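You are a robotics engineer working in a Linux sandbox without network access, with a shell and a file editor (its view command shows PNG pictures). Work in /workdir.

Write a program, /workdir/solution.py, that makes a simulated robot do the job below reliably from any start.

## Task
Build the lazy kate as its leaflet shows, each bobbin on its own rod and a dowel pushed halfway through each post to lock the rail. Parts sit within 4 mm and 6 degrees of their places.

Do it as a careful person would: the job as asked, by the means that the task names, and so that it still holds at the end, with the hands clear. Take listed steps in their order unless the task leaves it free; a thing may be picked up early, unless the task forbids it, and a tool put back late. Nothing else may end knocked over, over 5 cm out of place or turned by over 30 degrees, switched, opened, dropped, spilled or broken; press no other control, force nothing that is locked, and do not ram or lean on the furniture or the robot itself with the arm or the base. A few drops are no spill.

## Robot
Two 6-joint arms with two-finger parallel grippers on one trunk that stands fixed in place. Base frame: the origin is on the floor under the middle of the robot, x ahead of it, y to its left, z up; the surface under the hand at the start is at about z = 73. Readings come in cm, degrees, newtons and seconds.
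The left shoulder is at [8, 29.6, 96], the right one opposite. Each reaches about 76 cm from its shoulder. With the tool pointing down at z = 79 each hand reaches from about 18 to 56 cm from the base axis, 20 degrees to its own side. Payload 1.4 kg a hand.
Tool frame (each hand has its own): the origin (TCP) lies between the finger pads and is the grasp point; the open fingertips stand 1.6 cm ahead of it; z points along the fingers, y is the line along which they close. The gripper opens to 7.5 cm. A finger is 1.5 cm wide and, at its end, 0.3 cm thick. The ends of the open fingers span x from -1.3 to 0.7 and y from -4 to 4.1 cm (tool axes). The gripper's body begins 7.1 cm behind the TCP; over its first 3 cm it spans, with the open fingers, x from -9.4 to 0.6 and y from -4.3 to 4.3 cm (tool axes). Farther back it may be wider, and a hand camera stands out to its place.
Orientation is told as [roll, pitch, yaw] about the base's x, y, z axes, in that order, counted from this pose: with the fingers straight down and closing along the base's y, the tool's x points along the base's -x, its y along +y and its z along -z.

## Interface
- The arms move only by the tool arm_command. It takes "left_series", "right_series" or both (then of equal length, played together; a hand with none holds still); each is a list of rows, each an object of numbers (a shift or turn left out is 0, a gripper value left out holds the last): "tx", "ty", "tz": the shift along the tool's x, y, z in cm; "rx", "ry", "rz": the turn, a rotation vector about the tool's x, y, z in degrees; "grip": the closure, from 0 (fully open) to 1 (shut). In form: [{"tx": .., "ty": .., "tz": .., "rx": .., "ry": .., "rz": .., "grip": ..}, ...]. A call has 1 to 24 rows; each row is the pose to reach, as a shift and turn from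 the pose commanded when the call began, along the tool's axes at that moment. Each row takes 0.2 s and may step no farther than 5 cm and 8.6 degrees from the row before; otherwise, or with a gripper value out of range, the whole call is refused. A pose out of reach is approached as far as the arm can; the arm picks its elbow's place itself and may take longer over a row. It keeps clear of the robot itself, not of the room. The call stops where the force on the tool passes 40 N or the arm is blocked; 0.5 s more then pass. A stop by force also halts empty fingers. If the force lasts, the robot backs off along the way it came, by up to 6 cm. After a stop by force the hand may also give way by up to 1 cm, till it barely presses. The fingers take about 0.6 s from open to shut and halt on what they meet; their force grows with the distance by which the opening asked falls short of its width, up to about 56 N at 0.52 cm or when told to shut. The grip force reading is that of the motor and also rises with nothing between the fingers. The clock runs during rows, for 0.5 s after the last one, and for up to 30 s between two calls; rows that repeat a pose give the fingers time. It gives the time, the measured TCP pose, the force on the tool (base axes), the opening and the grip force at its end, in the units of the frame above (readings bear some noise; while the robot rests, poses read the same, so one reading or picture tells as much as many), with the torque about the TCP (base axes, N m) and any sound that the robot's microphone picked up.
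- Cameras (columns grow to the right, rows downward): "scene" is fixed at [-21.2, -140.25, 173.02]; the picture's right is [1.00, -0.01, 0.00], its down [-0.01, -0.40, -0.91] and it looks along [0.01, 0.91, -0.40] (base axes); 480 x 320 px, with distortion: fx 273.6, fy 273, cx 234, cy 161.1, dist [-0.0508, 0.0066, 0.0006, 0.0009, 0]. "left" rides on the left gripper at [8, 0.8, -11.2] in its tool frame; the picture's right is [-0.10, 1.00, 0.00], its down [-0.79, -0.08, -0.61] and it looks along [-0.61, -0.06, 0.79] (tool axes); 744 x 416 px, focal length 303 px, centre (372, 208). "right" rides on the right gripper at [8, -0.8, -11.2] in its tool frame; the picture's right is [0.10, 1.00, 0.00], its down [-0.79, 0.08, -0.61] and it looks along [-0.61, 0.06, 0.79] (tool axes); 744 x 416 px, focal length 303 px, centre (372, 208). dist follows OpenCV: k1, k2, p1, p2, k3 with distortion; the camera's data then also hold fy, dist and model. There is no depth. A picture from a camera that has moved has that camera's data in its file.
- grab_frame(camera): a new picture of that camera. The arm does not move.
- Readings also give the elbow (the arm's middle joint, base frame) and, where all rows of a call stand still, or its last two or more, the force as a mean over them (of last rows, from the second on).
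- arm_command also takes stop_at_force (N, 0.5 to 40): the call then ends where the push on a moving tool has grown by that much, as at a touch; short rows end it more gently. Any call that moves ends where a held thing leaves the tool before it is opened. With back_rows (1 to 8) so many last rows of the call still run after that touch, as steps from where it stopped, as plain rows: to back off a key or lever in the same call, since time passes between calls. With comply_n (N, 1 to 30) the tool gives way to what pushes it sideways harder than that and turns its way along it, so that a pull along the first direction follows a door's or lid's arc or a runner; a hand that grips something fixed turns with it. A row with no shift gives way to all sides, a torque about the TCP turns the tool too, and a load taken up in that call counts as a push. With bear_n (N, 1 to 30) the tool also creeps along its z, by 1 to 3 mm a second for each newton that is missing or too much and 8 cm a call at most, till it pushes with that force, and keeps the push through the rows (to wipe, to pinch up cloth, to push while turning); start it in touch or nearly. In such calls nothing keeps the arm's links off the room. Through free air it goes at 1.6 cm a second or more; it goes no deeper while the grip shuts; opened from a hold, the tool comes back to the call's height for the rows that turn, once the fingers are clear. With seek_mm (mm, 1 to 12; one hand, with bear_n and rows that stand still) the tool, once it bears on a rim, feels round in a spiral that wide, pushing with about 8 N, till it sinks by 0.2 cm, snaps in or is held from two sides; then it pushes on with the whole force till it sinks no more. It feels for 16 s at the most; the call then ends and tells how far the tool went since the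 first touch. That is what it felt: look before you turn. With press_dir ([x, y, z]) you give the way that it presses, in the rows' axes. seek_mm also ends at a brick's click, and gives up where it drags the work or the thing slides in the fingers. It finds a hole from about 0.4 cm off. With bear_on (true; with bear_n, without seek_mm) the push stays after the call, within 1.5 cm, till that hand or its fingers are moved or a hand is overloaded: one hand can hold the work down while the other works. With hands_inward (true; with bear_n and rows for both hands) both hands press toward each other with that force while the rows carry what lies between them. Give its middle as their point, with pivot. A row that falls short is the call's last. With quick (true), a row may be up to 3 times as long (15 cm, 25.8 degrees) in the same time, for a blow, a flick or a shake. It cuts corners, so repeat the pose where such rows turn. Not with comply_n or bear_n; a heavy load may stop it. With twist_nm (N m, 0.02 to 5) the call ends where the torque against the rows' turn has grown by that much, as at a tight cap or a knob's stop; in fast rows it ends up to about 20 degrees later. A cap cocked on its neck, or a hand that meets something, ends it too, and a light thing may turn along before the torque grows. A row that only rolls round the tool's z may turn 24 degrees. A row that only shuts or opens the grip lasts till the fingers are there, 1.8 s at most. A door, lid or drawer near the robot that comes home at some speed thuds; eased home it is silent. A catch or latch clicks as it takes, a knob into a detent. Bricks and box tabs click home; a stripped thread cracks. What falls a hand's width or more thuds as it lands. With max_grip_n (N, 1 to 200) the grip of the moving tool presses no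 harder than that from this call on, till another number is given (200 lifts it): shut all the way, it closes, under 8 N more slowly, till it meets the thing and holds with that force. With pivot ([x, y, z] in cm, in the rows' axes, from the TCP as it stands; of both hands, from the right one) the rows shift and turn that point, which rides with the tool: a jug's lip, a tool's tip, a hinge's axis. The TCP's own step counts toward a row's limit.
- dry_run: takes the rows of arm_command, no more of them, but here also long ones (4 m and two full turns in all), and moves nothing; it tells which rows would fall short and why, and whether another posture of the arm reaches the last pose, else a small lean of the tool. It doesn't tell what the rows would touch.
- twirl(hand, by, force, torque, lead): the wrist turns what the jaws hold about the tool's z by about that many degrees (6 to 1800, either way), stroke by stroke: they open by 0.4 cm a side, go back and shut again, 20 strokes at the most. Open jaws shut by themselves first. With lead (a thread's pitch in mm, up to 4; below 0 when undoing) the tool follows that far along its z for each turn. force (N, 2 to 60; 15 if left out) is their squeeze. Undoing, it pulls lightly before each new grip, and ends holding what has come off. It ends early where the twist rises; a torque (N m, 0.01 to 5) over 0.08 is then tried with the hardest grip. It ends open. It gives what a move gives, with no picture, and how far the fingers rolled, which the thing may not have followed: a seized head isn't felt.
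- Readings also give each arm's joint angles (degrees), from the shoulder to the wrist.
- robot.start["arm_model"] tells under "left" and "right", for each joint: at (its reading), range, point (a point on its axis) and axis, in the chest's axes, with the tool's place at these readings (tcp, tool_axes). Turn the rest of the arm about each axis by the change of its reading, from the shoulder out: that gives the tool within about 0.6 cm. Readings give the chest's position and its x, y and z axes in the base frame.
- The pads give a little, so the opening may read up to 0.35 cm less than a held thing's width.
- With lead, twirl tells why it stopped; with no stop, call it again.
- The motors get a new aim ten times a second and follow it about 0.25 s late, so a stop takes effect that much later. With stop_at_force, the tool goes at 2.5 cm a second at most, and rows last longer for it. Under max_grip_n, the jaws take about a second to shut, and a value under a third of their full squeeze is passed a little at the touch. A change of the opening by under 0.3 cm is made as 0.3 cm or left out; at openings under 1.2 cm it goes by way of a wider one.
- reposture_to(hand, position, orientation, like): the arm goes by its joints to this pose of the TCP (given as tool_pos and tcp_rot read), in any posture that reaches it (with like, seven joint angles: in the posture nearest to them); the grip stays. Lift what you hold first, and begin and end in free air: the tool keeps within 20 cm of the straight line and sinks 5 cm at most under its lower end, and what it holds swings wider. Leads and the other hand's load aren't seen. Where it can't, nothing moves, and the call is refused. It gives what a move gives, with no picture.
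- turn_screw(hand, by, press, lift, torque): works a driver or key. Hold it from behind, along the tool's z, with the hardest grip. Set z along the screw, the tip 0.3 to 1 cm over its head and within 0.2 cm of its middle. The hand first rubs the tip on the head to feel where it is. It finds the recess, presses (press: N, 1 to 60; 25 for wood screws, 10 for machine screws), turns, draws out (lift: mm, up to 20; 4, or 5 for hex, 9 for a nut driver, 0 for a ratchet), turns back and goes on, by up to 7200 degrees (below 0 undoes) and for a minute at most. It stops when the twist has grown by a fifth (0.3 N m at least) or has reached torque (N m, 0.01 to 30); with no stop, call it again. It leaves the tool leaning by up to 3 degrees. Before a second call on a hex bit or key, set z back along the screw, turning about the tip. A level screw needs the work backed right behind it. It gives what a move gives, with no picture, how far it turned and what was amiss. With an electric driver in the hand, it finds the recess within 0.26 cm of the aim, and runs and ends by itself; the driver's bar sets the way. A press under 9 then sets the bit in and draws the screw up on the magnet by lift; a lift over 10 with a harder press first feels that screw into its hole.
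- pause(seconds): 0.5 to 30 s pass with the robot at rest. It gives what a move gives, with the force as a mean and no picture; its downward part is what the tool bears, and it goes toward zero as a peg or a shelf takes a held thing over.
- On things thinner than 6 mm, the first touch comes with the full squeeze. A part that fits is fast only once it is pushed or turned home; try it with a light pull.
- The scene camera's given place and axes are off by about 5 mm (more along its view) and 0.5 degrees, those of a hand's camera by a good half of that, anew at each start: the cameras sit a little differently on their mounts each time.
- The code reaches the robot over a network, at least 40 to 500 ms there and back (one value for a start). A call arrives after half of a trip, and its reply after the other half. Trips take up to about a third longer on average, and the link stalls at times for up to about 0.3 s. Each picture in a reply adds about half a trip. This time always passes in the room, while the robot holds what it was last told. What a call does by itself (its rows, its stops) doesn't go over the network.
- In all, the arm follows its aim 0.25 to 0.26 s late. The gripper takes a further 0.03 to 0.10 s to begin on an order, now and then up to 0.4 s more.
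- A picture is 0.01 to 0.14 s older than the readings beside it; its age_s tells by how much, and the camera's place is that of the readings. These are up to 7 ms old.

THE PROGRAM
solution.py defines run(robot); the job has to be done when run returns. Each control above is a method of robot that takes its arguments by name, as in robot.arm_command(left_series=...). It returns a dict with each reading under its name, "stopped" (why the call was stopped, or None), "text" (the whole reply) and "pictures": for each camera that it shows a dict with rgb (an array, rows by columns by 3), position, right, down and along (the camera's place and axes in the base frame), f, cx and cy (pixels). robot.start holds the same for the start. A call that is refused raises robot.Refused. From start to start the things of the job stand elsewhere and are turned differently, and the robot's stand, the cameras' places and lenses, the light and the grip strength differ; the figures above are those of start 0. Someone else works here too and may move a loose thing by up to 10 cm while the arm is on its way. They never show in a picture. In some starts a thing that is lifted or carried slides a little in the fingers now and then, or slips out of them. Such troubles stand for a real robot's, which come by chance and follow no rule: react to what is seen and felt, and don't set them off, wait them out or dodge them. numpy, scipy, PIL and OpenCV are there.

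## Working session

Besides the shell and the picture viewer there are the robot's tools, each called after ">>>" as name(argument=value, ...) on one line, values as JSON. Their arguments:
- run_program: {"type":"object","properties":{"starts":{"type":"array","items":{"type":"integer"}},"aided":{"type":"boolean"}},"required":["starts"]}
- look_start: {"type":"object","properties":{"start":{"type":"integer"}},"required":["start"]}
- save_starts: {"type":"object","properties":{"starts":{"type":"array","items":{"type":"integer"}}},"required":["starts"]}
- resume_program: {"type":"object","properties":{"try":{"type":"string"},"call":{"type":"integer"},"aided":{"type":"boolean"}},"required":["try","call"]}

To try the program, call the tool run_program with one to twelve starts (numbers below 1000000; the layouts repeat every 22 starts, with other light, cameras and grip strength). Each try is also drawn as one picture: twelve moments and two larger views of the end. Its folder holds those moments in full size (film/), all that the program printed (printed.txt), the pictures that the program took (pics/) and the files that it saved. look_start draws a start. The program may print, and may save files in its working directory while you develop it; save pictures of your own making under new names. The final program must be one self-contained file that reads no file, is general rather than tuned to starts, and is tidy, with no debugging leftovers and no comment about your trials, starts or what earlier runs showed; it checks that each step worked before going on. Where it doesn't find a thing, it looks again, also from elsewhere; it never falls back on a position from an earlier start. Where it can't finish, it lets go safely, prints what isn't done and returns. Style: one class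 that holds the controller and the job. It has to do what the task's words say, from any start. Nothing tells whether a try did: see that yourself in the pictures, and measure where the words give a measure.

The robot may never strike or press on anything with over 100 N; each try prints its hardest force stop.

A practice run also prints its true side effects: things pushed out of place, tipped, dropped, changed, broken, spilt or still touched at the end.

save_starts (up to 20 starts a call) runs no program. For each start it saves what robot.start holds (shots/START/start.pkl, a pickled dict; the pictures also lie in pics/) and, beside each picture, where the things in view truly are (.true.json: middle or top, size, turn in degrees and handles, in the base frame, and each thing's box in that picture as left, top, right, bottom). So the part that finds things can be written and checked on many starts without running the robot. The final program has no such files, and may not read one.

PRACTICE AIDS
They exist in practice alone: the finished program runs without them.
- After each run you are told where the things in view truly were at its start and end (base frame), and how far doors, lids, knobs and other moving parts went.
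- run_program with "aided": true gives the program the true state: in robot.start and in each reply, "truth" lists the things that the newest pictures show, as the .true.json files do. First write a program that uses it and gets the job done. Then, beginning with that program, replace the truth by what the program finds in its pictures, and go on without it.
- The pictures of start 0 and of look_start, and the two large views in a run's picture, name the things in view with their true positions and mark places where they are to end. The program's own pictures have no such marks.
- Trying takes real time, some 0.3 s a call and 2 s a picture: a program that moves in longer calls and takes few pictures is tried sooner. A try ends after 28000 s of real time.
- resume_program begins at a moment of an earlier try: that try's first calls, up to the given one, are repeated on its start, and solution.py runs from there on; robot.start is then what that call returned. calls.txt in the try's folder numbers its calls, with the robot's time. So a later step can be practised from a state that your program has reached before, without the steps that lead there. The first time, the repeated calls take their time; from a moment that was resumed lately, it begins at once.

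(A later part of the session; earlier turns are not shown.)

```bash
cd /workdir; awk -F'[][]' '$2>=813 && $2<=900' runs/040_start141/notes.txt | grep -vE "anchor|route|detect" | cut -c1-220 | head -120
```

```text
[813] t=1757.7 right n=17  tool=[ 4.09  3.45 21.89] F=[-2.4, -4.0, -1.3] gap=1.67 head pan, tilt: [-12.9, 61.7]
[813] DROP 15 guide [ 3.87  3.45 21.56]
[814] t=1759.0 right n=1 {'max_grip_n': 200} tool=[ 4.13  3.44 21.89] F=[-2.9, -3.8, -0.8] gap=2.88 head pan, tilt: [-12.9, 61.7] | heard: thud
[816] t=1761.8 right n=1 {'max_grip_n': 200} tool=[ 4.12  3.47 21.9 ] F=[-0.3, 1.0, 1.2] gap=0.0 head pan, tilt: [-12.9, 61.7]
[817] TROUBLE the guide slipped in the right hand
[817] AGAIN guide 
[818] t=1767.7 left n=12  tool=[ 6.52 26.05 13.91] F=[-0.3, 0.1, 0.6] gap=2.86 head pan, tilt: [-12.9, 61.7]
[820] t=1773.8 right n=16  tool=[ -0.64 -27.31  14.64] F=[0.1, -0.3, 1.3] gap=0.0 head pan, tilt: [-12.9, 61.7]
[822] t=1779.6 left n=17  tool=[-6.06 14.1  17.18] F=[0.4, 0.1, 0.7] gap=2.86 head pan, tilt: [-12.9, 61.7]
[824] t=1783.7 left n=8  tool=[-20.33   9.24  15.95] F=[1.8, -1.3, 0.2] gap=2.86 head pan, tilt: [-12.9, 61.7]
[826] t=1791.0 left n=24  tool=[ 2.11  9.65 20.13] F=[-5.6, 1.9, -1.6] gap=2.86 head pan, tilt: [-12.9, 61.7]
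[827] t=1793.1 left n=6  tool=[ 5.69  9.73 19.69] F=[-6.0, 1.1, -0.7] gap=2.86 head pan, tilt: [-12.9, 61.7]
[828] pin guide True 22 20 [(0.85, 26), (0.71, 17)] [3.56 3.49 6.63] [ 0. -0.  1.]
[828] PLAN guide
[828] NUDGE guide right 4.9 from [3.56 3.49 6.63] by [ 4.85 -2.8   0.  ] toolz [-0.18  0.68 -0.71]
[829] t=1805.1 left n=19  tool=[-13.74  30.51  28.2 ] F=[2.2, 0.0, 1.7] gap=2.86 head pan, tilt: [-12.9, 61.7]
[830] t=1808.8 right n=14  tool=[ 5.08 -1.21 16.39] F=[-5.3, -1.8, -0.6] gap=0.0 head pan, tilt: [-12.9, 61.7]
[831] sight guide True 0.78 46 [ 0.07  0.45 -0.02 -0.05 -0.06 -0.66]
[832] t=1812.2 right n=5 {'stop_at_force': 15} tool=[ 4.48  1.31 14.18] F=[-3.9, -2.5, -0.3] gap=0.0 head pan, tilt: [-12.9, 61.7]
[833] sight guide True 0.79 56 [ 0.05  0.38 -0.04 -0.06 -0.08  0.53]
[834] t=1815.1 right n=6 {'stop_at_force': 15} tool=[ 4.24  3.02 12.2 ] F=[-3.7, -2.1, 0.9] gap=0.0 head pan, tilt: [-12.9, 61.7]
[834] miss [-0.08  0.17 -0.05]
[835] t=1816.6 right n=2 {'stop_at_force': 12} tool=[ 4.26  3.19 11.94] F=[6.6, 3.3, -0.1] gap=0.0 head pan, tilt: [-12.9, 61.7]
[836] t=1820.5 right n=15 {'stop_at_force': 15} tool=[ 8.64  0.07 12.02] F=[-6.9, -1.5, 0.1] gap=0.0 head pan, tilt: [-12.9, 61.7]
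[837] t=1822.9 right n=7  tool=[ 9.39 -2.5  14.8 ] F=[4.5, 2.6, 0.8] gap=0.0 head pan, tilt: [-12.9, 61.7]
[838] t=1826.8 left n=14  tool=[ 1.17 20.63 13.97] F=[-0.9, -0.2, 0.1] gap=2.86 head pan, tilt: [-12.9, 61.7]
[840] t=1831.7 right n=12  tool=[13.63 -9.87 13.39] F=[5.2, 2.0, 0.2] gap=0.0 head pan, tilt: [-12.9, 61.7]
[842] t=1837.2 right n=16  tool=[-11.39 -20.28  18.41] F=[2.0, 1.2, 0.8] gap=0.0 head pan, tilt: [-12.9, 61.7]
[844] t=1843.0 left n=18  tool=[-13.17  22.07  21.28] F=[0.5, 0.2, -1.4] gap=2.86 head pan, tilt: [-12.9, 61.7]
[846] t=1847.2 left n=10  tool=[-5.72 -3.06 18.43] F=[-3.0, 2.6, -1.8] gap=2.86 head pan, tilt: [-12.9, 61.7]
[848] t=1852.8 left n=16  tool=[12.1  32.49 17.65] F=[-0.3, -0.4, 0.1] gap=2.86 head pan, tilt: [-12.9, 61.7]
[850] t=1858.2 right n=13  tool=[ 14.13 -29.87  17.64] F=[-4.1, 0.3, -0.6] gap=0.0 head pan, tilt: [-12.9, 61.7]
[852] t=1863.4 right n=12  tool=[ -0.91 -20.5   14.77] F=[3.9, 1.2, -0.1] gap=0.0 head pan, tilt: [-12.9, 61.7]
[854] t=1868.5 left n=15  tool=[-5.09 17.57 15.56] F=[3.3, -0.9, 0.8] gap=2.86 head pan, tilt: [-12.9, 61.7]
[856] t=1875.2 left n=20  tool=[ 4.66 30.09 14.11] F=[-4.7, -0.9, 0.3] gap=2.86 head pan, tilt: [-12.9, 61.7]
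[858] t=1880.4 left n=13  tool=[-5.83  0.05 18.34] F=[-1.9, 0.9, -0.5] gap=2.86 head pan, tilt: [-12.9, 61.7]
[860] t=1887.6 left n=24  tool=[ 5.34  9.57 19.78] F=[-6.7, 1.8, -1.5] gap=2.86 head pan, tilt: [-12.9, 61.7]
[861] t=1889.2 left n=3  tool=[ 5.61  9.78 19.6 ] F=[2.6, -0.6, 0.9] gap=2.86 head pan, tilt: [-12.9, 61.7]
[862] pin guide True 23 28 [(0.88, 24), (0.81, 21)] [3.76 3.44 6.61] [-0.  0.  1.]
[862] PLAN guide
[862] NUDGE guide right 6.6 from [3.76 3.44 6.61] by [ 6.08 -6.08  0.  ] toolz [ 0.    0.5  -0.87]
[863] t=1901.4 left n=19  tool=[-13.69  30.68  28.25] F=[2.2, 0.7, 1.5] gap=2.86 head pan, tilt: [-12.9, 61.7]
[864] t=1905.2 right n=14  tool=[ 4.03  0.03 17.3 ] F=[-5.1, -3.4, -0.6] gap=0.0 head pan, tilt: [-12.9, 61.7]
[865] sight guide True 0.89 28 [ 0.04 -0.09  0.   -0.05  0.31 -0.14]
[866] t=1908.2 right n=4 {'stop_at_force': 15} tool=[ 3.88  1.3  14.76] F=[0.0, -0.3, 1.5] gap=0.0 head pan, tilt: [-12.9, 61.7]
[867] sight guide True 0.88 33 [ 0.06  0.11 -0.    0.04  0.45 -2.79]
[868] t=1911.3 right n=6 {'stop_at_force': 15} tool=[ 4.2   2.84 12.57] F=[-5.6, -3.4, -0.9] gap=0.0 head pan, tilt: [-12.9, 61.7]
[868] miss [0.06 0.15 0.11]
[869] t=1912.6 right n=2 {'stop_at_force': 12} tool=[ 4.27  2.94 11.91] F=[5.2, 2.2, 0.4] gap=0.0 head pan, tilt: [-12.9, 61.7]
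[870] t=1918.2 right n=23 {'stop_at_force': 15} tool=[ 9.8  -3.3  12.24] F=[-7.0, -2.0, -0.5] gap=0.0 head pan, tilt: [-12.9, 61.7]
[871] t=1920.3 right n=6  tool=[ 9.76 -5.17 15.36] F=[5.5, 2.4, 0.4] gap=0.0 head pan, tilt: [-12.9, 61.7]
[872] t=1923.1 right n=8  tool=[  5.46 -24.38  13.38] F=[2.8, -1.5, -0.4] gap=0.0 head pan, tilt: [-12.9, 61.7]
[874] t=1927.1 left n=7  tool=[-2.7  18.81 22.05] F=[-2.7, 1.3, -1.6] gap=2.86 head pan, tilt: [-12.9, 61.7]
[876] t=1931.5 right n=9  tool=[ -2.68 -18.77  14.21] F=[1.5, -0.5, -0.8] gap=0.0 head pan, tilt: [-12.9, 61.7]
[877] pin guide False 16 2 [(0.71, 17), (0.78, 18)] [-4.96 -9.15  1.62] [0.01 1.   0.03]
[877] PLAN guide
[877] NUDGE guide left 9.6 from [-4.96 -9.15  1.62] by [-5.27 -1.89  0.  ] toolz [ 0.35 -0.61 -0.71]
[878] t=1941.6 right n=18  tool=[-12.61 -36.6   28.31] F=[0.3, 0.7, -1.6] gap=0.0 head pan, tilt: [-12.9, 61.7]
[879] t=1943.0 left n=1 {'max_grip_n': 200} tool=[-2.69 18.71 22.07] F=[3.2, -0.1, 0.3] gap=0.0 head pan, tilt: [-12.9, 61.7]
[880] t=1947.2 left n=16  tool=[-7.15 -4.78  7.8 ] F=[-0.2, -0.4, 1.7] gap=0.0 head pan, tilt: [-12.9, 61.7]
[881] sight guide False 0.49 35 [-0.54 -0.14  0.03 -3.1  -0.07 -1.72]
[882] t=1952.2 right n=16  tool=[ -5.52 -29.12  13.86] F=[-0.6, 0.7, 1.9] gap=0.0 head pan, tilt: [-12.9, 61.7]
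[884] t=1959.4 right n=24  tool=[-12.24 -21.5   17.48] F=[2.3, 1.0, 0.4] gap=0.0 head pan, tilt: [-12.9, 61.7]
[885] t=1960.7 right n=2  tool=[-12.14 -21.43  17.68] F=[-1.5, -3.3, -0.3] gap=0.0 head pan, tilt: [-12.9, 61.7]
[887] t=1967.0 left n=19  tool=[ 3.21 19.69 15.18] F=[-0.4, 0.5, 0.7] gap=0.0 head pan, tilt: [-12.9, 61.7]
[889] t=1971.7 right n=10  tool=[-16.51 -33.19  18.27] F=[-2.0, 0.4, -0.3] gap=0.0 head pan, tilt: [-12.9, 61.7]
[891] t=1978.0 right n=18  tool=[ 13.58 -23.3   17.42] F=[-4.2, -0.1, -1.2] gap=0.0 head pan, tilt: [-12.9, 61.7]
[893] t=1983.3 left n=13  tool=[-13.    21.27  17.83] F=[1.9, -1.2, 0.6] gap=0.0 head pan, tilt: [-12.9, 61.7]
[895] t=1988.3 left n=13  tool=[13.67 23.09 17.67] F=[-5.2, -0.3, -1.2] gap=0.0 head pan, tilt: [-12.9, 61.7]
[897] t=1995.2 left n=21  tool=[-5.38 13.19 18.19] F=[-0.1, -0.1, 0.9] gap=0.0 head pan, tilt: [-12.9, 61.7]
[899] t=1999.1 right n=8  tool=[  9.72 -43.62  17.6 ] F=[2.4, -1.4, -0.4] gap=0.0 head pan, tilt: [-12.9, 61.7]
```

```bash
cd /workdir; cat ov.py; cat mp.py
```

```text
# ov.py RUN n[:x0,y0,x1,y1] ... -> v/m.png: pictures with the estimate drawn (state just after that picture's own anchor; parts from the next state)
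exec(open('/workdir/offlib.py').read())
run=sys.argv[1]; d,S,P=run_views(run); k=load_ck(d); ims=[]
for spec in sys.argv[2:]:
    n=int(spec.split(':')[0]); v,s=get_view(S,P,n); set_state(k,s); im=cv2.imread(v.file); sc=1; x0=y0=0
    if ':' in spec:
        x0,y0,x1,y1=map(int,spec.split(':')[1].split(',')); sc=744/(x1-x0); im=cv2.resize(im[y0:y1,x0:x1],None,fx=sc,fy=sc,interpolation=cv2.INTER_CUBIC); im=cv2.copyMakeBorder(im[:416,:744],0,max(0,416-im.shape[0]),0,max(0,744-im.shape[1]),0)
    for b in [k.board,k.base]+[p for p in k.parts if p.found]:
        for so in b.solids:
            c=carry(b.frame,corners_of(so)); px,dep=project(v,c)
            if (dep<1).any(): continue
            h=cv2.convexHull((((px-(x0,y0)+.5)*sc-.5)*8).astype(np.int32)); cv2.polylines(im,[h],True,(0,255,0) if (b is k.board or b is k.base) else (255,0,255),1,cv2.LINE_AA,3)
    cv2.putText(im,f'{n} {s["side"]}',(5,18),0,0.6,(0,255,255),2); ims.append(im)
while len(ims)%2: ims.append(ims[0]*0)
cv2.imwrite('/workdir/v/m.png',np.vstack([np.hstack(ims[i:i+2]) for i in range(0,len(ims),2)]))
# montage of a final-build run's pictures: mp.py RUN n1 n2 ... (or a:b[:step] over picture numbers)
import cv2,glob,os,sys,numpy as np
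P=sorted(glob.glob(f'/workdir/runs/{sys.argv[1]}/pics/*.png'),key=lambda f:int(os.path.basename(f).split('_')[0]))
num=lambda f:int(os.path.basename(f).split('_')[0]); Q=[]
for a in sys.argv[2:]:
    b=list(map(int,a.split(':')))
    Q+=[f for f in P if num(f)==b[0]] if len(b)==1 else [f for f in P if b[0]<=num(f)<b[1]][::b[2] if len(b)>2 else 1]
Q=Q[:12]; c=3 if len(Q)>4 else 2; s=0.72 if c==3 else 1.0; ims=[]
for f in Q:
    im=cv2.resize(cv2.imread(f),None,fx=s,fy=s,interpolation=cv2.INTER_AREA); cv2.putText(im,os.path.basename(f),(5,18),0,0.6,(0,255,0),2); ims.append(im)
ims+=[ims[0]*0]*(-len(ims)%c)
cv2.imwrite('/workdir/v/m.png',np.vstack([np.hstack(ims[i:i+c]) for i in range(0,len(ims),c)]))
```

```bash
cd /workdir; awk -F'[][]' '$2>=495 && $2<=545' runs/040_start147/notes.txt | grep -vE "anchor|route|detect" | cut -c1-240 | head -120
```

```text
[495] t=1003.1 right n=1 {'max_grip_n': 200} tool=[ -7.91 -10.75  26.69] F=[-2.9, -0.5, -2.0] gap=4.77 stops so far: 1, the hardest at 40 N
[496] t=1007.6 right n=18  tool=[-19.66  -4.26   7.68] F=[-0.2, 0.9, 1.5] gap=4.77 stops so far: 1, the hardest at 40 N
[497] sight rail True 1.0 162 [-0.2  -0.11  0.15 -0.17 -1.57  0.31]
[498] t=1010.6 right n=4 {'stop_at_force': 15} tool=[-18.53  -4.34   4.96] F=[0.6, 0.8, 1.0] gap=4.77 stops so far: 1, the hardest at 40 N
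[499] sight rail True 0.99 126 [-0.17 -0.03  0.04 -0.04 -0.4   0.23]
[500] t=1013.4 right n=6 {'stop_at_force': 15} tool=[-17.89  -4.35   2.51] F=[-1.3, -0.4, 1.3] gap=4.77 stops so far: 1, the hardest at 40 N
[500] miss [-0.14 -0.11  0.03]
[501] t=1014.7 right n=1 {'max_grip_n': 200} tool=[-17.89  -4.31   2.48] F=[-0.6, -1.9, 2.8] gap=2.95 stops so far: 1, the hardest at 40 N
[502] t=1016.7 right n=6  tool=[-17.83  -4.27   5.2 ] F=[0.7, 0.7, -2.7] gap=2.95 stops so far: 1, the hardest at 40 N
[503] held own rail True 1.0 95 [ 0.   -0.04 -0.    0.1   0.11  0.29]
[504] t=1023.6 right n=24  tool=[ -1.89 -23.99  19.21] F=[-5.0, -0.7, -1.5] gap=2.95 stops so far: 1, the hardest at 40 N
[505] t=1025.8 right n=7  tool=[  0.27 -23.89   5.44] F=[-4.0, -1.1, -0.7] gap=2.95 stops so far: 1, the hardest at 40 N
[506] held own rail True 0.96 99 [-0.    0.01 -0.01  0.05 -0.19 -0.03]
[507] t=1030.4 right n=13 {'stop_at_force': 8} tool=[  0.05 -23.95   2.13] F=[0.0, -0.4, 2.8] gap=2.95 stops so far: 1, the hardest at 40 N
[508] t=1032.0 right n=1 {'max_grip_n': 200} tool=[  0.02 -23.95   2.08] F=[-1.1, 0.2, 1.4] gap=3.75 stops so far: 1, the hardest at 40 N
[509] t=1034.5 right n=8  tool=[ -0.03 -23.99   7.21] F=[-0.1, 0.6, -1.4] gap=3.75 stops so far: 1, the hardest at 40 N
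[510] sight rail True 0.98 157 [-0.06 -0.03 -0.05  0.21 -0.41 -0.38]
[510] PLAN rail right 6.0 grip [-0.   -0.77  1.94] toolz [ 0.44 -0.25 -0.86] drop 0.0 stop None
[511] t=1037.9 right n=9  tool=[ -3.23 -22.3    6.76] F=[3.1, 1.1, -0.3] gap=3.75 stops so far: 1, the hardest at 40 N
[512] t=1039.2 right n=1 {'max_grip_n': 200} tool=[ -3.23 -22.27   6.75] F=[3.3, -0.8, -1.3] gap=4.84 stops so far: 1, the hardest at 40 N
[513] sight rail True 1.0 154 [-0.11  0.02 -0.01  0.04 -0.06 -0.37]
[514] t=1042.2 right n=5 {'stop_at_force': 15} tool=[ -1.67 -22.73   4.23] F=[-3.4, 0.2, 1.3] gap=4.84 stops so far: 1, the hardest at 40 N
[515] sight rail True 0.98 156 [-0.14  0.01  0.02  0.03  0.01 -0.35]
[516] t=1045.1 right n=6 {'stop_at_force': 15} tool=[ -0.63 -23.77   2.01] F=[-2.7, 0.0, 0.7] gap=4.84 stops so far: 1, the hardest at 40 N
[516] miss [ 0.17  0.13 -0.04]
[517] t=1046.4 right n=1 {'max_grip_n': 200} tool=[ -0.57 -23.77   2.04] F=[-2.7, 0.0, 0.8] gap=2.93 stops so far: 1, the hardest at 40 N
[518] t=1048.7 right n=7  tool=[ -0.6  -23.74   4.69] F=[-0.2, -1.1, -2.3] gap=2.93 stops so far: 1, the hardest at 40 N
[519] held own rail True 0.99 145 [ 0.09 -0.06 -0.02 -0.12  0.02  0.18]
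[519] PLAN rail right 3.4 grip [-0.01 -0.65  2.04] toolz [ 0.43 -0.26 -0.87] drop 0.0 stop None
[520] t=1055.6 right n=24  tool=[ 1.06 -7.19 22.23] F=[-4.7, -2.8, -2.5] gap=2.91 stops so far: 1, the hardest at 40 N
[521] t=1058.3 right n=9  tool=[ 1.29 -0.87 21.8 ] F=[-2.1, -1.4, -0.9] gap=2.91 stops so far: 1, the hardest at 40 N
[522] t=1063.4 left n=21  tool=[-15.48  10.53  29.65] F=[-2.0, 1.6, -2.5] gap=0.0 stops so far: 1, the hardest at 40 N
[524] held own rail False 0.48 107 [ 0.08 -0.12 -0.21  0.89 -0.71 -1.06]
[524] held witness rail True 0.99 89 [-0.04 -0.02 -0.54 -0.88  0.51 -0.24]
[524] steady post 0.87 90 [ 0.01 -0.02  0.01 -0.05 -0.01  0.02]
[524] steady post 0.89 101 [ 0.    0.    0.    0.02 -0.03  0.18]
[524] OFF height=5.61 aside=0.15 angle=1.14 rise=0.22  | host  doubt [-0.04  0.01  0.  ]
[525] t=1069.0 right n=9 {'stop_at_force': 15} tool=[ 0.99 -0.81 20.99] F=[2.7, 1.8, -0.3] gap=2.91 stops so far: 1, the hardest at 40 N
[527] held own rail True 0.96 106 [ 0.01  0.08 -0.13 -0.19 -0.22 -0.11]
[527] held witness rail True 0.99 98 [ 0.01  0.05 -0.01  0.11  0.18  0.03]
[527] steady post 0.89 90 [ 0.02 -0.   -0.   -0.02  0.    0.01]
[527] steady post 0.78 96 [ 0.   -0.   -0.    0.02 -0.02  0.14]
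[527] OFF height=4.91 aside=0.20 angle=0.68 rise=0.12  | host  doubt [-0.04  0.01  0.  ]
[528] t=1073.6 right n=9 {'stop_at_force': 15} tool=[ 1.21 -0.67 21.48] F=[0.5, -0.4, 0.1] gap=0.0 STOP stopped in row 4 (right hand): the held thing left the tool; the commanded pose is now the measured one stops so far: 1, the hardest at 
[529] TROUBLE the rail slipped in the right hand
[529] AGAIN rail 
[530] t=1079.0 right n=10  tool=[  6.47 -22.59  13.75] F=[4.3, -0.1, -0.9] gap=0.0 stops so far: 1, the hardest at 40 N
[532] t=1082.6 left n=7  tool=[-6.26  2.7  18.55] F=[-3.5, 4.1, -0.4] gap=0.0 stops so far: 1, the hardest at 40 N
[534] t=1087.8 right n=10  tool=[-14.85 -16.55  16.3 ] F=[0.4, 0.3, -1.1] gap=0.0 stops so far: 1, the hardest at 40 N
[536] t=1093.6 left n=16  tool=[-4.22 20.01 15.92] F=[0.1, -0.3, 0.2] gap=0.0 stops so far: 1, the hardest at 40 N
[538] t=1098.7 right n=17  tool=[-15.07 -24.25  21.8 ] F=[1.7, 0.3, 1.5] gap=0.0 stops so far: 1, the hardest at 40 N
[540] t=1103.0 right n=11  tool=[-17.02 -23.36  17.89] F=[0.1, -0.4, 0.2] gap=0.0 stops so far: 1, the hardest at 40 N
[542] t=1107.4 left n=8  tool=[11.63 31.51 17.62] F=[2.8, 0.4, 1.0] gap=0.0 stops so far: 1, the hardest at 40 N
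[544] t=1112.7 right n=17  tool=[  9.84 -28.98  17.29] F=[-5.1, 1.2, -0.3] gap=0.0 stops so far: 1, the hardest at 40 N
```

```bash
cd /workdir; python mp.py 040_start147 520:545
```

```text
(no output)
```

View /workdir/v/m.png

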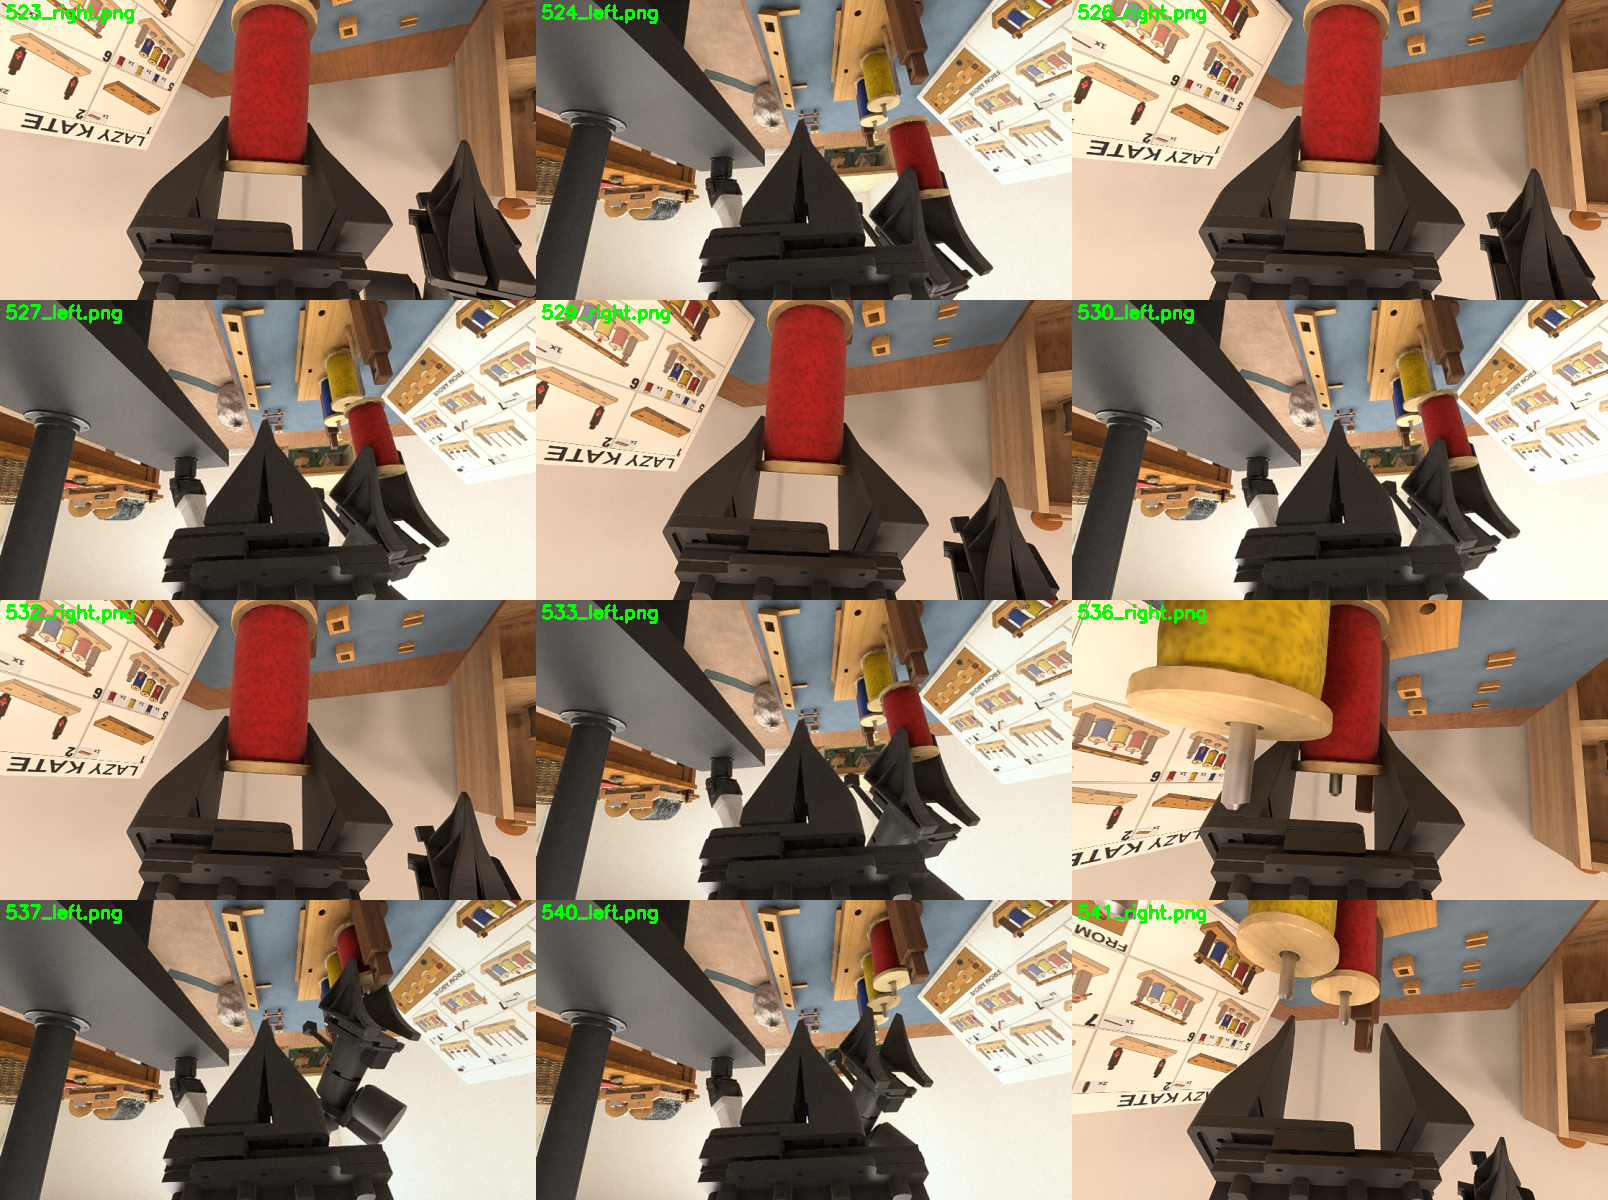

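```bash
cd /workdir; python ov.py 040_start147 527 531 533 535 537 539; awk -F'[][]' '$2>=529 && $2<=545' runs/040_start147/notes.txt | grep -E "detect|seated|CONF" | cut -c1-200 | head -40
```

```text
[531] detect rail  0.0 0 -0.0 False True [  0.1  -23.97   0.6 ] [0. 0. 0.]
[531] detect rail  0.0 0 -1.2 False False [ 1.22  0.11 17.48] [ 0.81 -0.12 -0.08]
[531] detect rail  0.25 12 -4.5 True True [26.79 -7.58  0.97] [ 0.17  0.11 -0.58]
[531] detect rail  0.27 15 -5.7 True True [27.36 -7.97  0.97] [ 0.34  0.32 -0.09]
[531] detect rail tilted 0.15 27 -18.0 True True [24.81 -9.56  1.94] [-4.84 -5.31 -0.89]
[531] detect rail tilted 0.08 24 -17.8 True True [25.43 -9.83  1.96] [-10.09  -9.5    0.35]
[533] detect rail  0.04 166 -94.7 False True [  0.11 -24.7    0.63] [ -0.36  -0.61 -18.  ]
[533] detect rail  0.3 126 -41.3 True True [ 0.85 -0.93 17.44] [-0.22  2.45  4.76]
[533] detect rail  0.23 44 -17.7 True True [ 21.19 -20.37   0.94] [-0.81 -0.27  2.55]
[533] detect rail  0.26 35 -12.2 True True [ 21.33 -19.8    0.9 ] [0.1  0.05 3.71]
[533] detect rail  0.26 35 -12.1 True True [ 21.3  -19.77   0.91] [0.04 0.03 3.67]
[533] detect rail  0.26 34 -12.2 True True [ 21.24 -19.87   0.93] [ 0.55  0.07 -1.5 ]
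[533] detect rail  0.18 44 -19.0 True True [ 21.16 -20.92   0.91] [-0.36 -0.09  3.06]
[533] detect rail  0.18 40 -17.2 True True [ 20.84 -20.99   0.91] [0.01 0.14 4.36]
[533] detect rail  0.3 40 -13.4 True True [ 26.   -21.3    1.04] [-0.92  0.11 10.97]
[533] detect rail tilted 0.18 72 -42.3 True True [ 20.93 -19.02   3.69] [ 3.91 -6.04  9.54]
[533] detect rail tilted 0.22 59 -32.7 True True [ 19.48 -18.85   2.13] [-2.15 -6.38  2.95]
[533] detect rail tilted 0.22 65 -36.1 True True [ 19.36 -18.76   2.21] [-2.01 -5.89  3.01]
[535] detect rail  0.0 0 -5.5 False False [ -2.65 -23.91   0.77] [ 3.3   1.58 19.78]
[535] detect rail  0.22 50 -20.0 False True [ 2.08  0.2  17.65] [ 0.45 -0.5  -3.99]
[535] detect rail  0.0 0 -1.5 True True [18.93 10.2   0.96] [ 0.65  0.77 29.36]
[535] detect rail  0.5 6 -1.3 True True [20.43  9.8   0.99] [ 0.46  0.03 -6.62]
[535] detect rail  0.5 4 -1.0 True True [20.52  9.89  0.99] [ 0.42  0.02 -5.96]
[535] detect rail  0.0 0 -3.9 True True [17.31  9.8   1.55] [-2.53  0.44 23.54]
[535] detect rail  0.0 0 -0.0 True True [20.28  7.17  0.97] [0. 0. 0.]
[535] detect rail  0.0 0 -0.0 True True [19.71  9.26  0.97] [0. 0. 0.]
[535] detect rail  0.0 0 -0.0 True True [19.59  9.21  0.97] [0. 0. 0.]
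[535] detect rail tilted 0.5 14 -5.4 True True [18.18  8.24  2.14] [ 4.85  2.21 -3.18]
[535] detect rail tilted 0.62 13 -3.6 True True [18.32  7.76  2.16] [ 5.37  2.55 -3.13]
[535] detect rail tilted 0.31 13 -7.6 True True [18.41  7.84  2.18] [ 2.91  0.75 -1.77]
[537] detect rail  0.0 0 -0.0 False True [  0.1  -23.97   0.6 ] [0. 0. 0.]
[537] detect rail  0.0 0 -0.0 False True [ 1.21  0.04 17.51] [0. 0. 0.]
[539] detect rail  0.0 179 -107.4 False True [  0.1  -23.97   0.6 ] [0. 0. 0.]
[539] detect rail  0.51 117 -14.2 True True [-1.89  1.41 17.23] [ 2.43 -1.05 -5.37]
[539] detect rail  0.0 0 -0.0 True True [30.4  -2.81  0.97] [0. 0. 0.]
[539] detect rail  0.0 0 -0.0 True True [30.4  -2.81  0.97] [0. 0. 0.]
[539] detect rail  0.0 0 -0.0 True True [31.06 -2.58  0.97] [0. 0. 0.]
[539] detect rail  0.0 0 -0.0 True True [32.28 -0.74  0.97] [0. 0. 0.]
[539] detect rail  0.0 0 -0.0 True True [32.87 -0.06  0.97] [0. 0. 0.]
[539] detect rail  0.0 0 -0.0 True True [32.28 -0.74  0.97] [0. 0. 0.]
```

View /workdir/v/m.png

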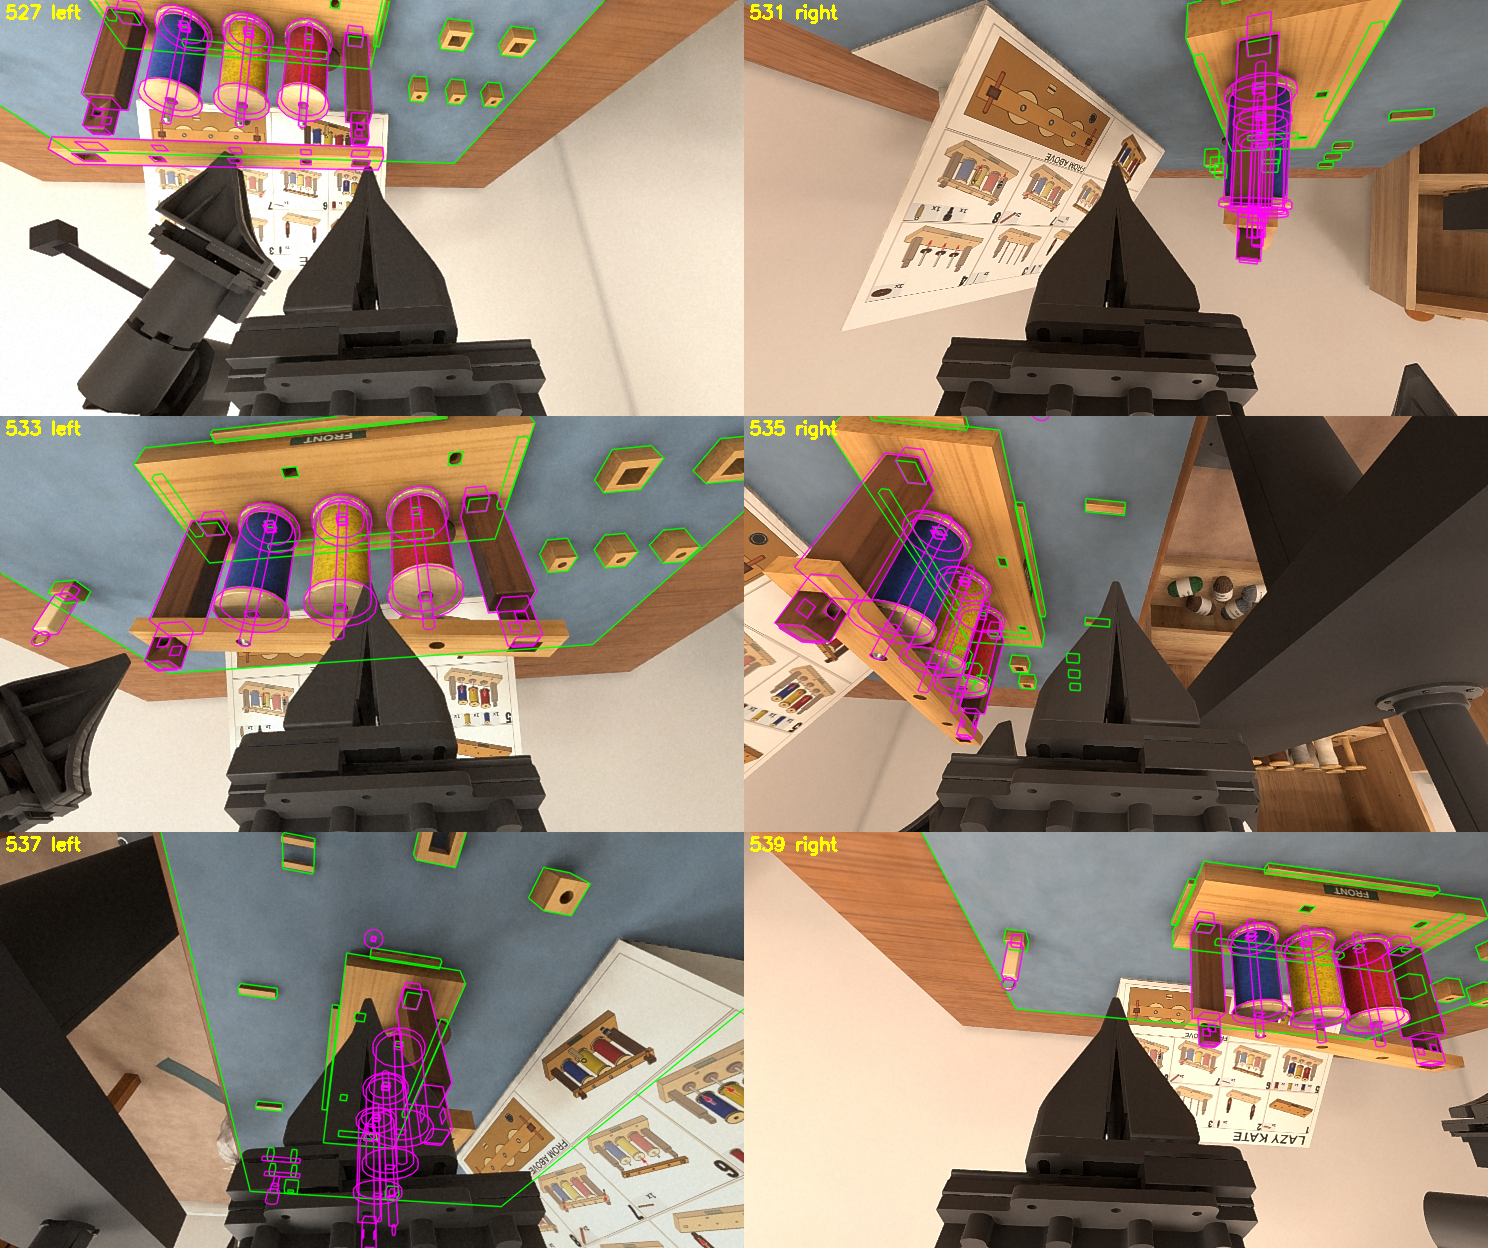

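```bash
cd /workdir; python - <<'E'
import glob,re
for f in sorted(glob.glob('runs/0[2-4]*_start*/notes.txt')):
    L=open(f).read().split('\n')
    for i,l in enumerate(L):
        if 'TROUBLE' in l and 'slipped' in l and not any('DROP' in x for x in L[max(0,i-8):i]):
            prev=[x for x in L[:i] if re.match(r'\[\d+\] t=',x)][-1]
            off=[x for x in L[max(0,i-14):i] if 'OFF' in x]
            nxt=[x for x in L[i+1:] if 'TROUBLE' in x or 'STEP' in x][:1]
            print(f.split('/')[1],l[:55],'|',re.sub(r'F=\[.*?\]','',prev)[6:110],'|',off[-1][6:45] if off else '','|',nxt[0][:45] if nxt else '')
E
```

```text
024_start11 [265] TROUBLE the washer slipped from the left hand | t=411.3 left n=23  tool=[-0.55 22.77 19.15]  gap=2.6 STOP stopped in row 11 (left hand): the held thing  |  | [318] STEP yellow bobbin ck_318.pkl t=501.0 c
025_start0 [347] TROUBLE the blue bobbin slipped in the right hand | t=549.9 right n=17  tool=[  2.32 -18.71  28.44]  gap=1.96 STOP stopped in row 7 (right hand): the held t |  | [385] STEP red bobbin ck_385.pkl t=608.6 cpu=
025_start20 [435] TROUBLE the yellow bobbin slipped in the right ha | t=721.0 right n=6  tool=[ 17.49 -33.84  12.31]  gap=1.51 STOP stopped in row 6 (right hand): the held th |  | [453] TROUBLE the yellow bobbin slipped in th
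025_start20 [453] TROUBLE the yellow bobbin slipped in the right ha | t=748.7 right n=6  tool=[ 17.3  -34.24  12.37]  gap=0.7 STOP stopped in row 6 (right hand): the held thi |  | [488] STEP blue bobbin ck_488.pkl t=809.7 cpu
025_start20 [503] TROUBLE the blue bobbin slipped in the right hand | t=835.2 right n=21  tool=[ -3.18 -23.2   28.28]  gap=2.16 STOP stopped in row 6 (right hand): the held t |  | [542] STEP red bobbin ck_542.pkl t=896.6 cpu=
025_start3 [57] TROUBLE the post slipped in the left hand | =113.3 left n=15  tool=[ 1.26 12.84 18.2 ]  gap=0.0 STOP stopped in row 14 (left hand): the held thing l |  | [92] STEP rod ck_92.pkl t=199.0 cpu=25
026_start26 [403] TROUBLE the rail slipped in the left hand | t=622.7 left n=13  tool=[-10.51  -1.4   12.76]  gap=0.0 STOP stopped in row 4 (left hand): the held thin |  | [444] STEP dowel ck_444.pkl t=690.9 cpu=95
026_start27 [297] TROUBLE the washer slipped in the left hand | t=479.2 left n=9 {'stop_at_force': 15} tool=[ 0.7   7.39 18.21]  gap=1.82 STOP stopped in row 6 (left ha | OFF height=14.72 aside=0.10 angle=0.52  | [302] STEP yellow bobbin ck_302.pkl t=492.1 c
026_start31 [616] TROUBLE the guide slipped in the right hand | t=1118.4 right n=24  tool=[  3.58 -31.43  27.5 ]  gap=0.0 STOP stopped in row 9 (right hand): the held t |  | [622] TROUBLE no hand can get at the guide
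028_start57 [463] TROUBLE the red bobbin slipped in the right hand | t=751.0 right n=24  tool=[  4.1  -31.59  15.85]  gap=0.0 STOP stopped in row 8 (right hand): the held th |  | [506] STEP rail ck_506.pkl t=831.1 cpu=103
028_start58 [465] TROUBLE the washer slipped in the right hand | t=802.8 right n=24  tool=[3.2  2.82 6.45]  gap=2.61 STOP stopped in row 10 (right hand): the held thing  |  | [473] TROUBLE no hand can get at the washer
028_start58 [501] TROUBLE the yellow bobbin slipped in the right ha | t=861.5 right n=17  tool=[  0.65 -19.13  31.46]  gap=0.0 STOP stopped in row 9 (right hand): the held th |  | [542] TROUBLE the yellow bobbin does not sit 
028_start58 [794] TROUBLE the rail slipped in the right hand | t=1295.5 right n=11  tool=[-7.32  0.05 20.41]  gap=0.0 STOP stopped in row 6 (right hand): the held thin |  | [844] STEP dowel ck_844.pkl t=1365.5 cpu=216
028_start58 [1048] TROUBLE the guide slipped in the right hand |  t=1671.2 right n=6  tool=[-14.89  24.13   7.28]  gap=0.0 STOP stopped in row 4 (right hand): the held t |  | [1088] STEP inspection ck_1088.pkl t=1740.4 c
028_start62 [463] TROUBLE the blue bobbin slipped in the right hand | t=752.9 right n=24  tool=[ 10.03 -10.97  12.86]  gap=1.44 STOP stopped in row 5 (right hand): the held t |  | [524] STEP red bobbin ck_524.pkl t=863.6 cpu=
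028_start66 [226] TROUBLE the rod slipped in the left hand | t=406.4 left n=6 {'bear_n': 9, 'seek_mm': 4} tool=[ 0.57  0.42 12.16]  gap=0.0 STOP stopped in row 6 (le | OFF height=2.40 aside=0.65 angle=3.95 r | [295] TROUBLE the rod does not go in
036_start107 [394] TROUBLE the rail slipped in the right hand | t=702.0 right n=12  tool=[-9.01  0.65 15.28]  gap=0.0 STOP stopped in row 4 (right hand): the held thing |  | [434] STEP dowel ck_434.pkl t=775.9 cpu=126
036_start109 [63] TROUBLE the post slipped in the left hand | =119.6 left n=16  tool=[ 1.76 12.95 19.26]  gap=1.64  |  | [86] STEP rod ck_86.pkl t=160.3 cpu=32
037_start106 [554] TROUBLE the blue bobbin slipped in the right hand | t=1145.5 right n=24  tool=[  4.7  -56.24  17.24]  gap=0.53 STOP stopped in row 5 (right hand): the held  |  | [597] STEP red bobbin ck_597.pkl t=1240.3 cpu
037_start106 [1000] TROUBLE the guide slipped in the right hand | t=2035.5 right n=24  tool=[-11.31 -13.27  10.45]  gap=0.0 STOP stopped in row 16 (right hand): the held  |  | [1048] STEP inspection ck_1048.pkl t=2140.7 c
038_start117 [383] TROUBLE the rail slipped in the left hand | t=613.2 left n=7  tool=[-13.92   0.46   4.73]  gap=0.0 STOP stopped in row 6 (left hand): the held thing |  | [424] STEP dowel ck_424.pkl t=677.8 cpu=132
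038_start121 [282] TROUBLE the washer slipped in the left hand | t=452.8 left n=24  tool=[-1.65 13.06 27.64]  gap=2.02 STOP stopped in row 16 (left hand): the held thing |  | [321] TROUBLE the washer was not found
040_start141 [185] TROUBLE the rod slipped in the right hand | t=384.3 right n=24  tool=[ 0.95 -0.63 24.62]  gap=0.0 STOP stopped in row 19 (right hand): the held thin |  | [221] STEP rod ck_221.pkl t=466.5 cpu=61
040_start142 [276] TROUBLE the washer slipped in the left hand | t=415.6 left n=21  tool=[-2.95 22.43 20.66]  gap=2.22 STOP stopped in row 9 (left hand): the held thing  |  | [317] STEP yellow bobbin ck_317.pkl t=474.4 c
040_start147 [529] TROUBLE the rail slipped in the right hand | t=1073.6 right n=9 {'stop_at_force': 15} tool=[ 1.21 -0.67 21.48]  gap=0.0 STOP stopped in row 4 (right  | OFF height=4.91 aside=0.20 angle=0.68 r | [569] TROUBLE the rail was not found
```

```bash
cd /workdir; cat src/b_model.py; grep -n "def clearance" -A28 src/*.py | cut -d- -f3- | head -60
```

```text
# ---------------------------------------------------------------- the kit's shapes

COLOURS = {
    'mat': (116, 135, 152), 'table': (160, 108, 72), 'pine': (225, 172, 100), 'walnut': (100, 60, 38),
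    'leather': (115, 68, 50), 'cherry': (195, 115, 70), 'steel': (130, 112, 96), 'maple': (220, 195, 140),
    'red': (140, 38, 36), 'yellow': (180, 150, 28), 'blue': (36, 52, 112), 'black': (50, 50, 51),
    'ring': (150, 125, 70), 'paper': (235, 228, 210), 'hole': (60, 42, 26), 'room': (200, 188, 175),
    'silver': (170, 167, 163),
}


def block(colour, centre, size, bevel=0.0, axes=None, edges=True):
    return SimpleNamespace(kind='block', colour=colour, frame=pose(centre, axes), half=np.array(size) / 2,
                           bevel=bevel, edges=edges)


def cylinder(colour, centre, diameter, length, bevel=0.0, axes=None, edges=True):
    solid = block(colour, centre, (diameter, diameter, length), bevel, axes, edges)
    solid.kind = 'cylinder'
    return solid


def hole(centre, size, axes=None):
    """The mouth of a hole in a face: round for one size, else rectangular."""
    half = np.r_[np.broadcast_to(size, 2), 0] / 2
    return SimpleNamespace(kind='slot' if np.ndim(size) else 'bore', colour='hole', frame=pose(centre, axes),
                           half=half, bevel=0.0, edges=True)


def body(name, solids, frame=None):
    return SimpleNamespace(name=name, solids=solids, frame=np.eye(4) if frame is None else frame)


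def without(things, unwanted):
    return [thing for thing in things if not any(thing is other for other in unwanted)]


FLIP = turn((180, 0, 0))
BASE_TOP, TABLE_TOP = 2.4, -0.9
ROW_X = 1.2
POST_Y = 12.8
ROD_Y = 7.0
CROSS_HOLE = 14.7
GUIDE_HOLE = (-3.7, -3.5)
PEG_HOLE = (-3.5, 10.0)
POST_STANDS = [(0, 26), (0, 35)]
ROD_STANDS = [(10, 24), (10, 30.5), (10, 37)]
WASHER_STANDS = [(-10, 23), (-10, 30.5), (-10, 38)]
DOWEL_STANDS = [(-12.5, -24), (-12.5, -30)]
GUIDE_STAND = (10, -37)
PEG_STAND = (-11, -37)
RAIL_STAND = (-14, 0)

BASE = [block('pine', (0, 0, 1.2), (11.2, 31, 2.4)),
        *[hole((ROW_X, y, BASE_TOP), (1.42, 1.82)) for y in (-POST_Y, POST_Y)],
        *[hole((ROW_X, y, BASE_TOP), 0.78) for y in (-ROD_Y, 0, ROD_Y)],
        hole((*GUIDE_HOLE, BASE_TOP), (0.83, 1.23)), hole((*PEG_HOLE, BASE_TOP), 1.03)]
STRIPS = [*[block('pine', (x, 0, 0.3), (0.7, 18.6, 0.6)) for x in (-6.05, 6.05)],
          *[block('pine', (0, y, 0.3), (6.7, 0.75, 0.6)) for y in (-15.97, 15.97)],
          *[block('pine', (RAIL_STAND[0], y, 0.4), (3.6, 0.8, 0.8), edges=False) for y in (-10, 10)]]
# The strips on the mat pass for small wooden parts, and its rim for a rod.
LOOKALIKES = [*STRIPS, block('mat', (9, 0, -0.9), (59.2, 87.2, 1.4))]
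BOARD = [block('mat', (9, 0, -0.45), (58, 86, 0.9)), *STRIPS,
         *[block('pine', (x, y, 1.0), (2.9, 3.3, 2.0)) for x, y in POST_STANDS],
         *[block('pine', (x, y, 1.5), (2.3, 2.3, 3.0)) for x, y in ROD_STANDS],
         block('pine', (*GUIDE_STAND, 0.85), (2.3, 2.7, 1.7)),
         block('pine', (*PEG_STAND, 0.85), (2.5, 2.5, 1.7)), hole((*PEG_STAND, 1.7), 1.1),
         *[block('pine', (x + dx, y, 0.72), (0.8, 1.9, 1.44), edges=False) for x, y in DOWEL_STANDS for dx in (-2, 2)],
         *[block('pine', (x, y, 0.4), (2.2, 2.2, 0.8), edges=False) for x, y in WASHER_STANDS]]
POST = [block('walnut', (0, 0, 0.9), (1.4, 1.8, 1.8)), block('walnut', (0, 0, 7.4), (2.38, 2.78, 11.2), 0.15),
        block('walnut', (0, 0, 14.6), (1.42, 1.8, 3.2), 0.03), block('walnut', (0, 0, 16.3), (1.05, 1.45, 0.2), 0.02),
        *[hole((0.7 * side, 0, CROSS_HOLE), 0.78, turn((0, 90 * side, 0))) for side in (-1, 1)]]
ROD = [cylinder('steel', (0, 0, 7.5), 0.78, 15, 0.2)]
WASHER = [cylinder('leather', (0, 0, 0.25), 4.18, 0.5), hole((0, 0, 0.5), 0.95), hole((0, 0, 0), 0.95, FLIP)]
DOWEL = [cylinder('cherry', (0, 0, 3.2), 0.7, 6.4, 0.1)]
RAIL = [block('pine', (0, 0, 0.6), (3, 30, 1.2)),
        *[hole((0, y, z), size, axes) for z, axes in ((1.2, None), (0, FLIP)) for y, size in
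          ((-POST_Y, (1.49, 1.88)), (-ROD_Y, 1.06), (0, 1.06), (ROD_Y, 1.06), (POST_Y, (1.49, 1.88)))]]
GUIDE = [block('maple', (0, 0, 0.75), (0.8, 1.2, 1.5)), block('maple', (0, 0, 4.05), (1.38, 1.8, 5.1), 0.15),
         cylinder('ring', (0, 0, 7.55), 1.8, 0.25, axes=turn((0, 90, 0)), edges=False)]
PEG = [cylinder('black', (0, 0, 0.8), 0.97, 1.6, 0.1), cylinder('black', (0, 0, 2.15), 1.38, 1.3, 0.1),
       cylinder('black', (0, 0, 3.7), 2.18, 2.0, 0.3)]


def bobbin_shape(colour):
    return [cylinder('maple', (0, 0, 0.25), 5.58, 0.5), cylinder(colour, (0, 0, 5), 4.82, 9, 0.5),
            cylinder('maple', (0, 0, 9.75), 5.58, 0.5), hole((0, 0, 10), 0.85), hole((0, 0, 0), 0.85, FLIP)]


TABLE = [block('table', (18.5, 0, -2.4), (79, 126, 3), edges=False),
         block('room', (0, 75, 30), (120, 20, 80), edges=False)]
LEAFLET = [block('paper', (28.1, 0, 13.25), (0.6, 42, 32.6), axes=turn((0, 35.6, 0)), edges=False)]
TRUNK = [block('black', (1, 0, 70), (26, 92, 40)), block('black', (-2, 0, 120), (10, 10, 70)),
         *[cylinder('black', (7, y, 94), 10.4, 12) for y in (-30, 30)]]
KIT_GUESS = (44, 3, 73.9)
LOOSE_HEIGHT = 11.0


src/d_arm.py:143:def clearance(balls, bodies, horizon=6.0):
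    """For each set of balls, its least distance from some bodies, up to a horizon."""
    flat = balls.reshape(-1, 4)
    least = np.full(len(flat), horizon)
    low, high = (flat[:, :3] - flat[:, 3:] - horizon).T.copy(), (flat[:, :3] + flat[:, 3:] + horizon).T.copy()
    for thing in bodies:
        for solid in thing.solids:
            if solid.colour == 'hole':
                continue
            frame = thing.frame @ solid.frame
            extent = np.abs(frame[:3, :3]) @ solid.half
            near = np.flatnonzero(low[2] < frame[2, 3] + extent[2])
            for axis in (1, 0):
                near = near[(low[axis, near] < frame[axis, 3] + extent[axis])
                            & (high[axis, near] > frame[axis, 3] - extent[axis])]
            if not len(near):
                continue
            local = np.abs((flat[near, :3] - frame[:3, 3]) @ frame[:3, :3])
            if solid.kind == 'cylinder':
                local[:, 0] = local[:, 1] = np.hypot(local[:, 0], local[:, 1])
            beyond = (local - solid.half)[:, int(solid.kind == 'cylinder'):]
            distance = np.linalg.norm(np.maximum(beyond, 0), axis=1) + np.minimum(beyond.max(1), 0)
            least[near] = np.minimum(least[near], distance - flat[near, 3])
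    return least.reshape(balls.shape[:-1]).min(-1)


def ball_clearance(balls, others):
    """For each set of balls, its least distance from one other set."""
    first, second = balls[..., :3], others[:, :3]
```

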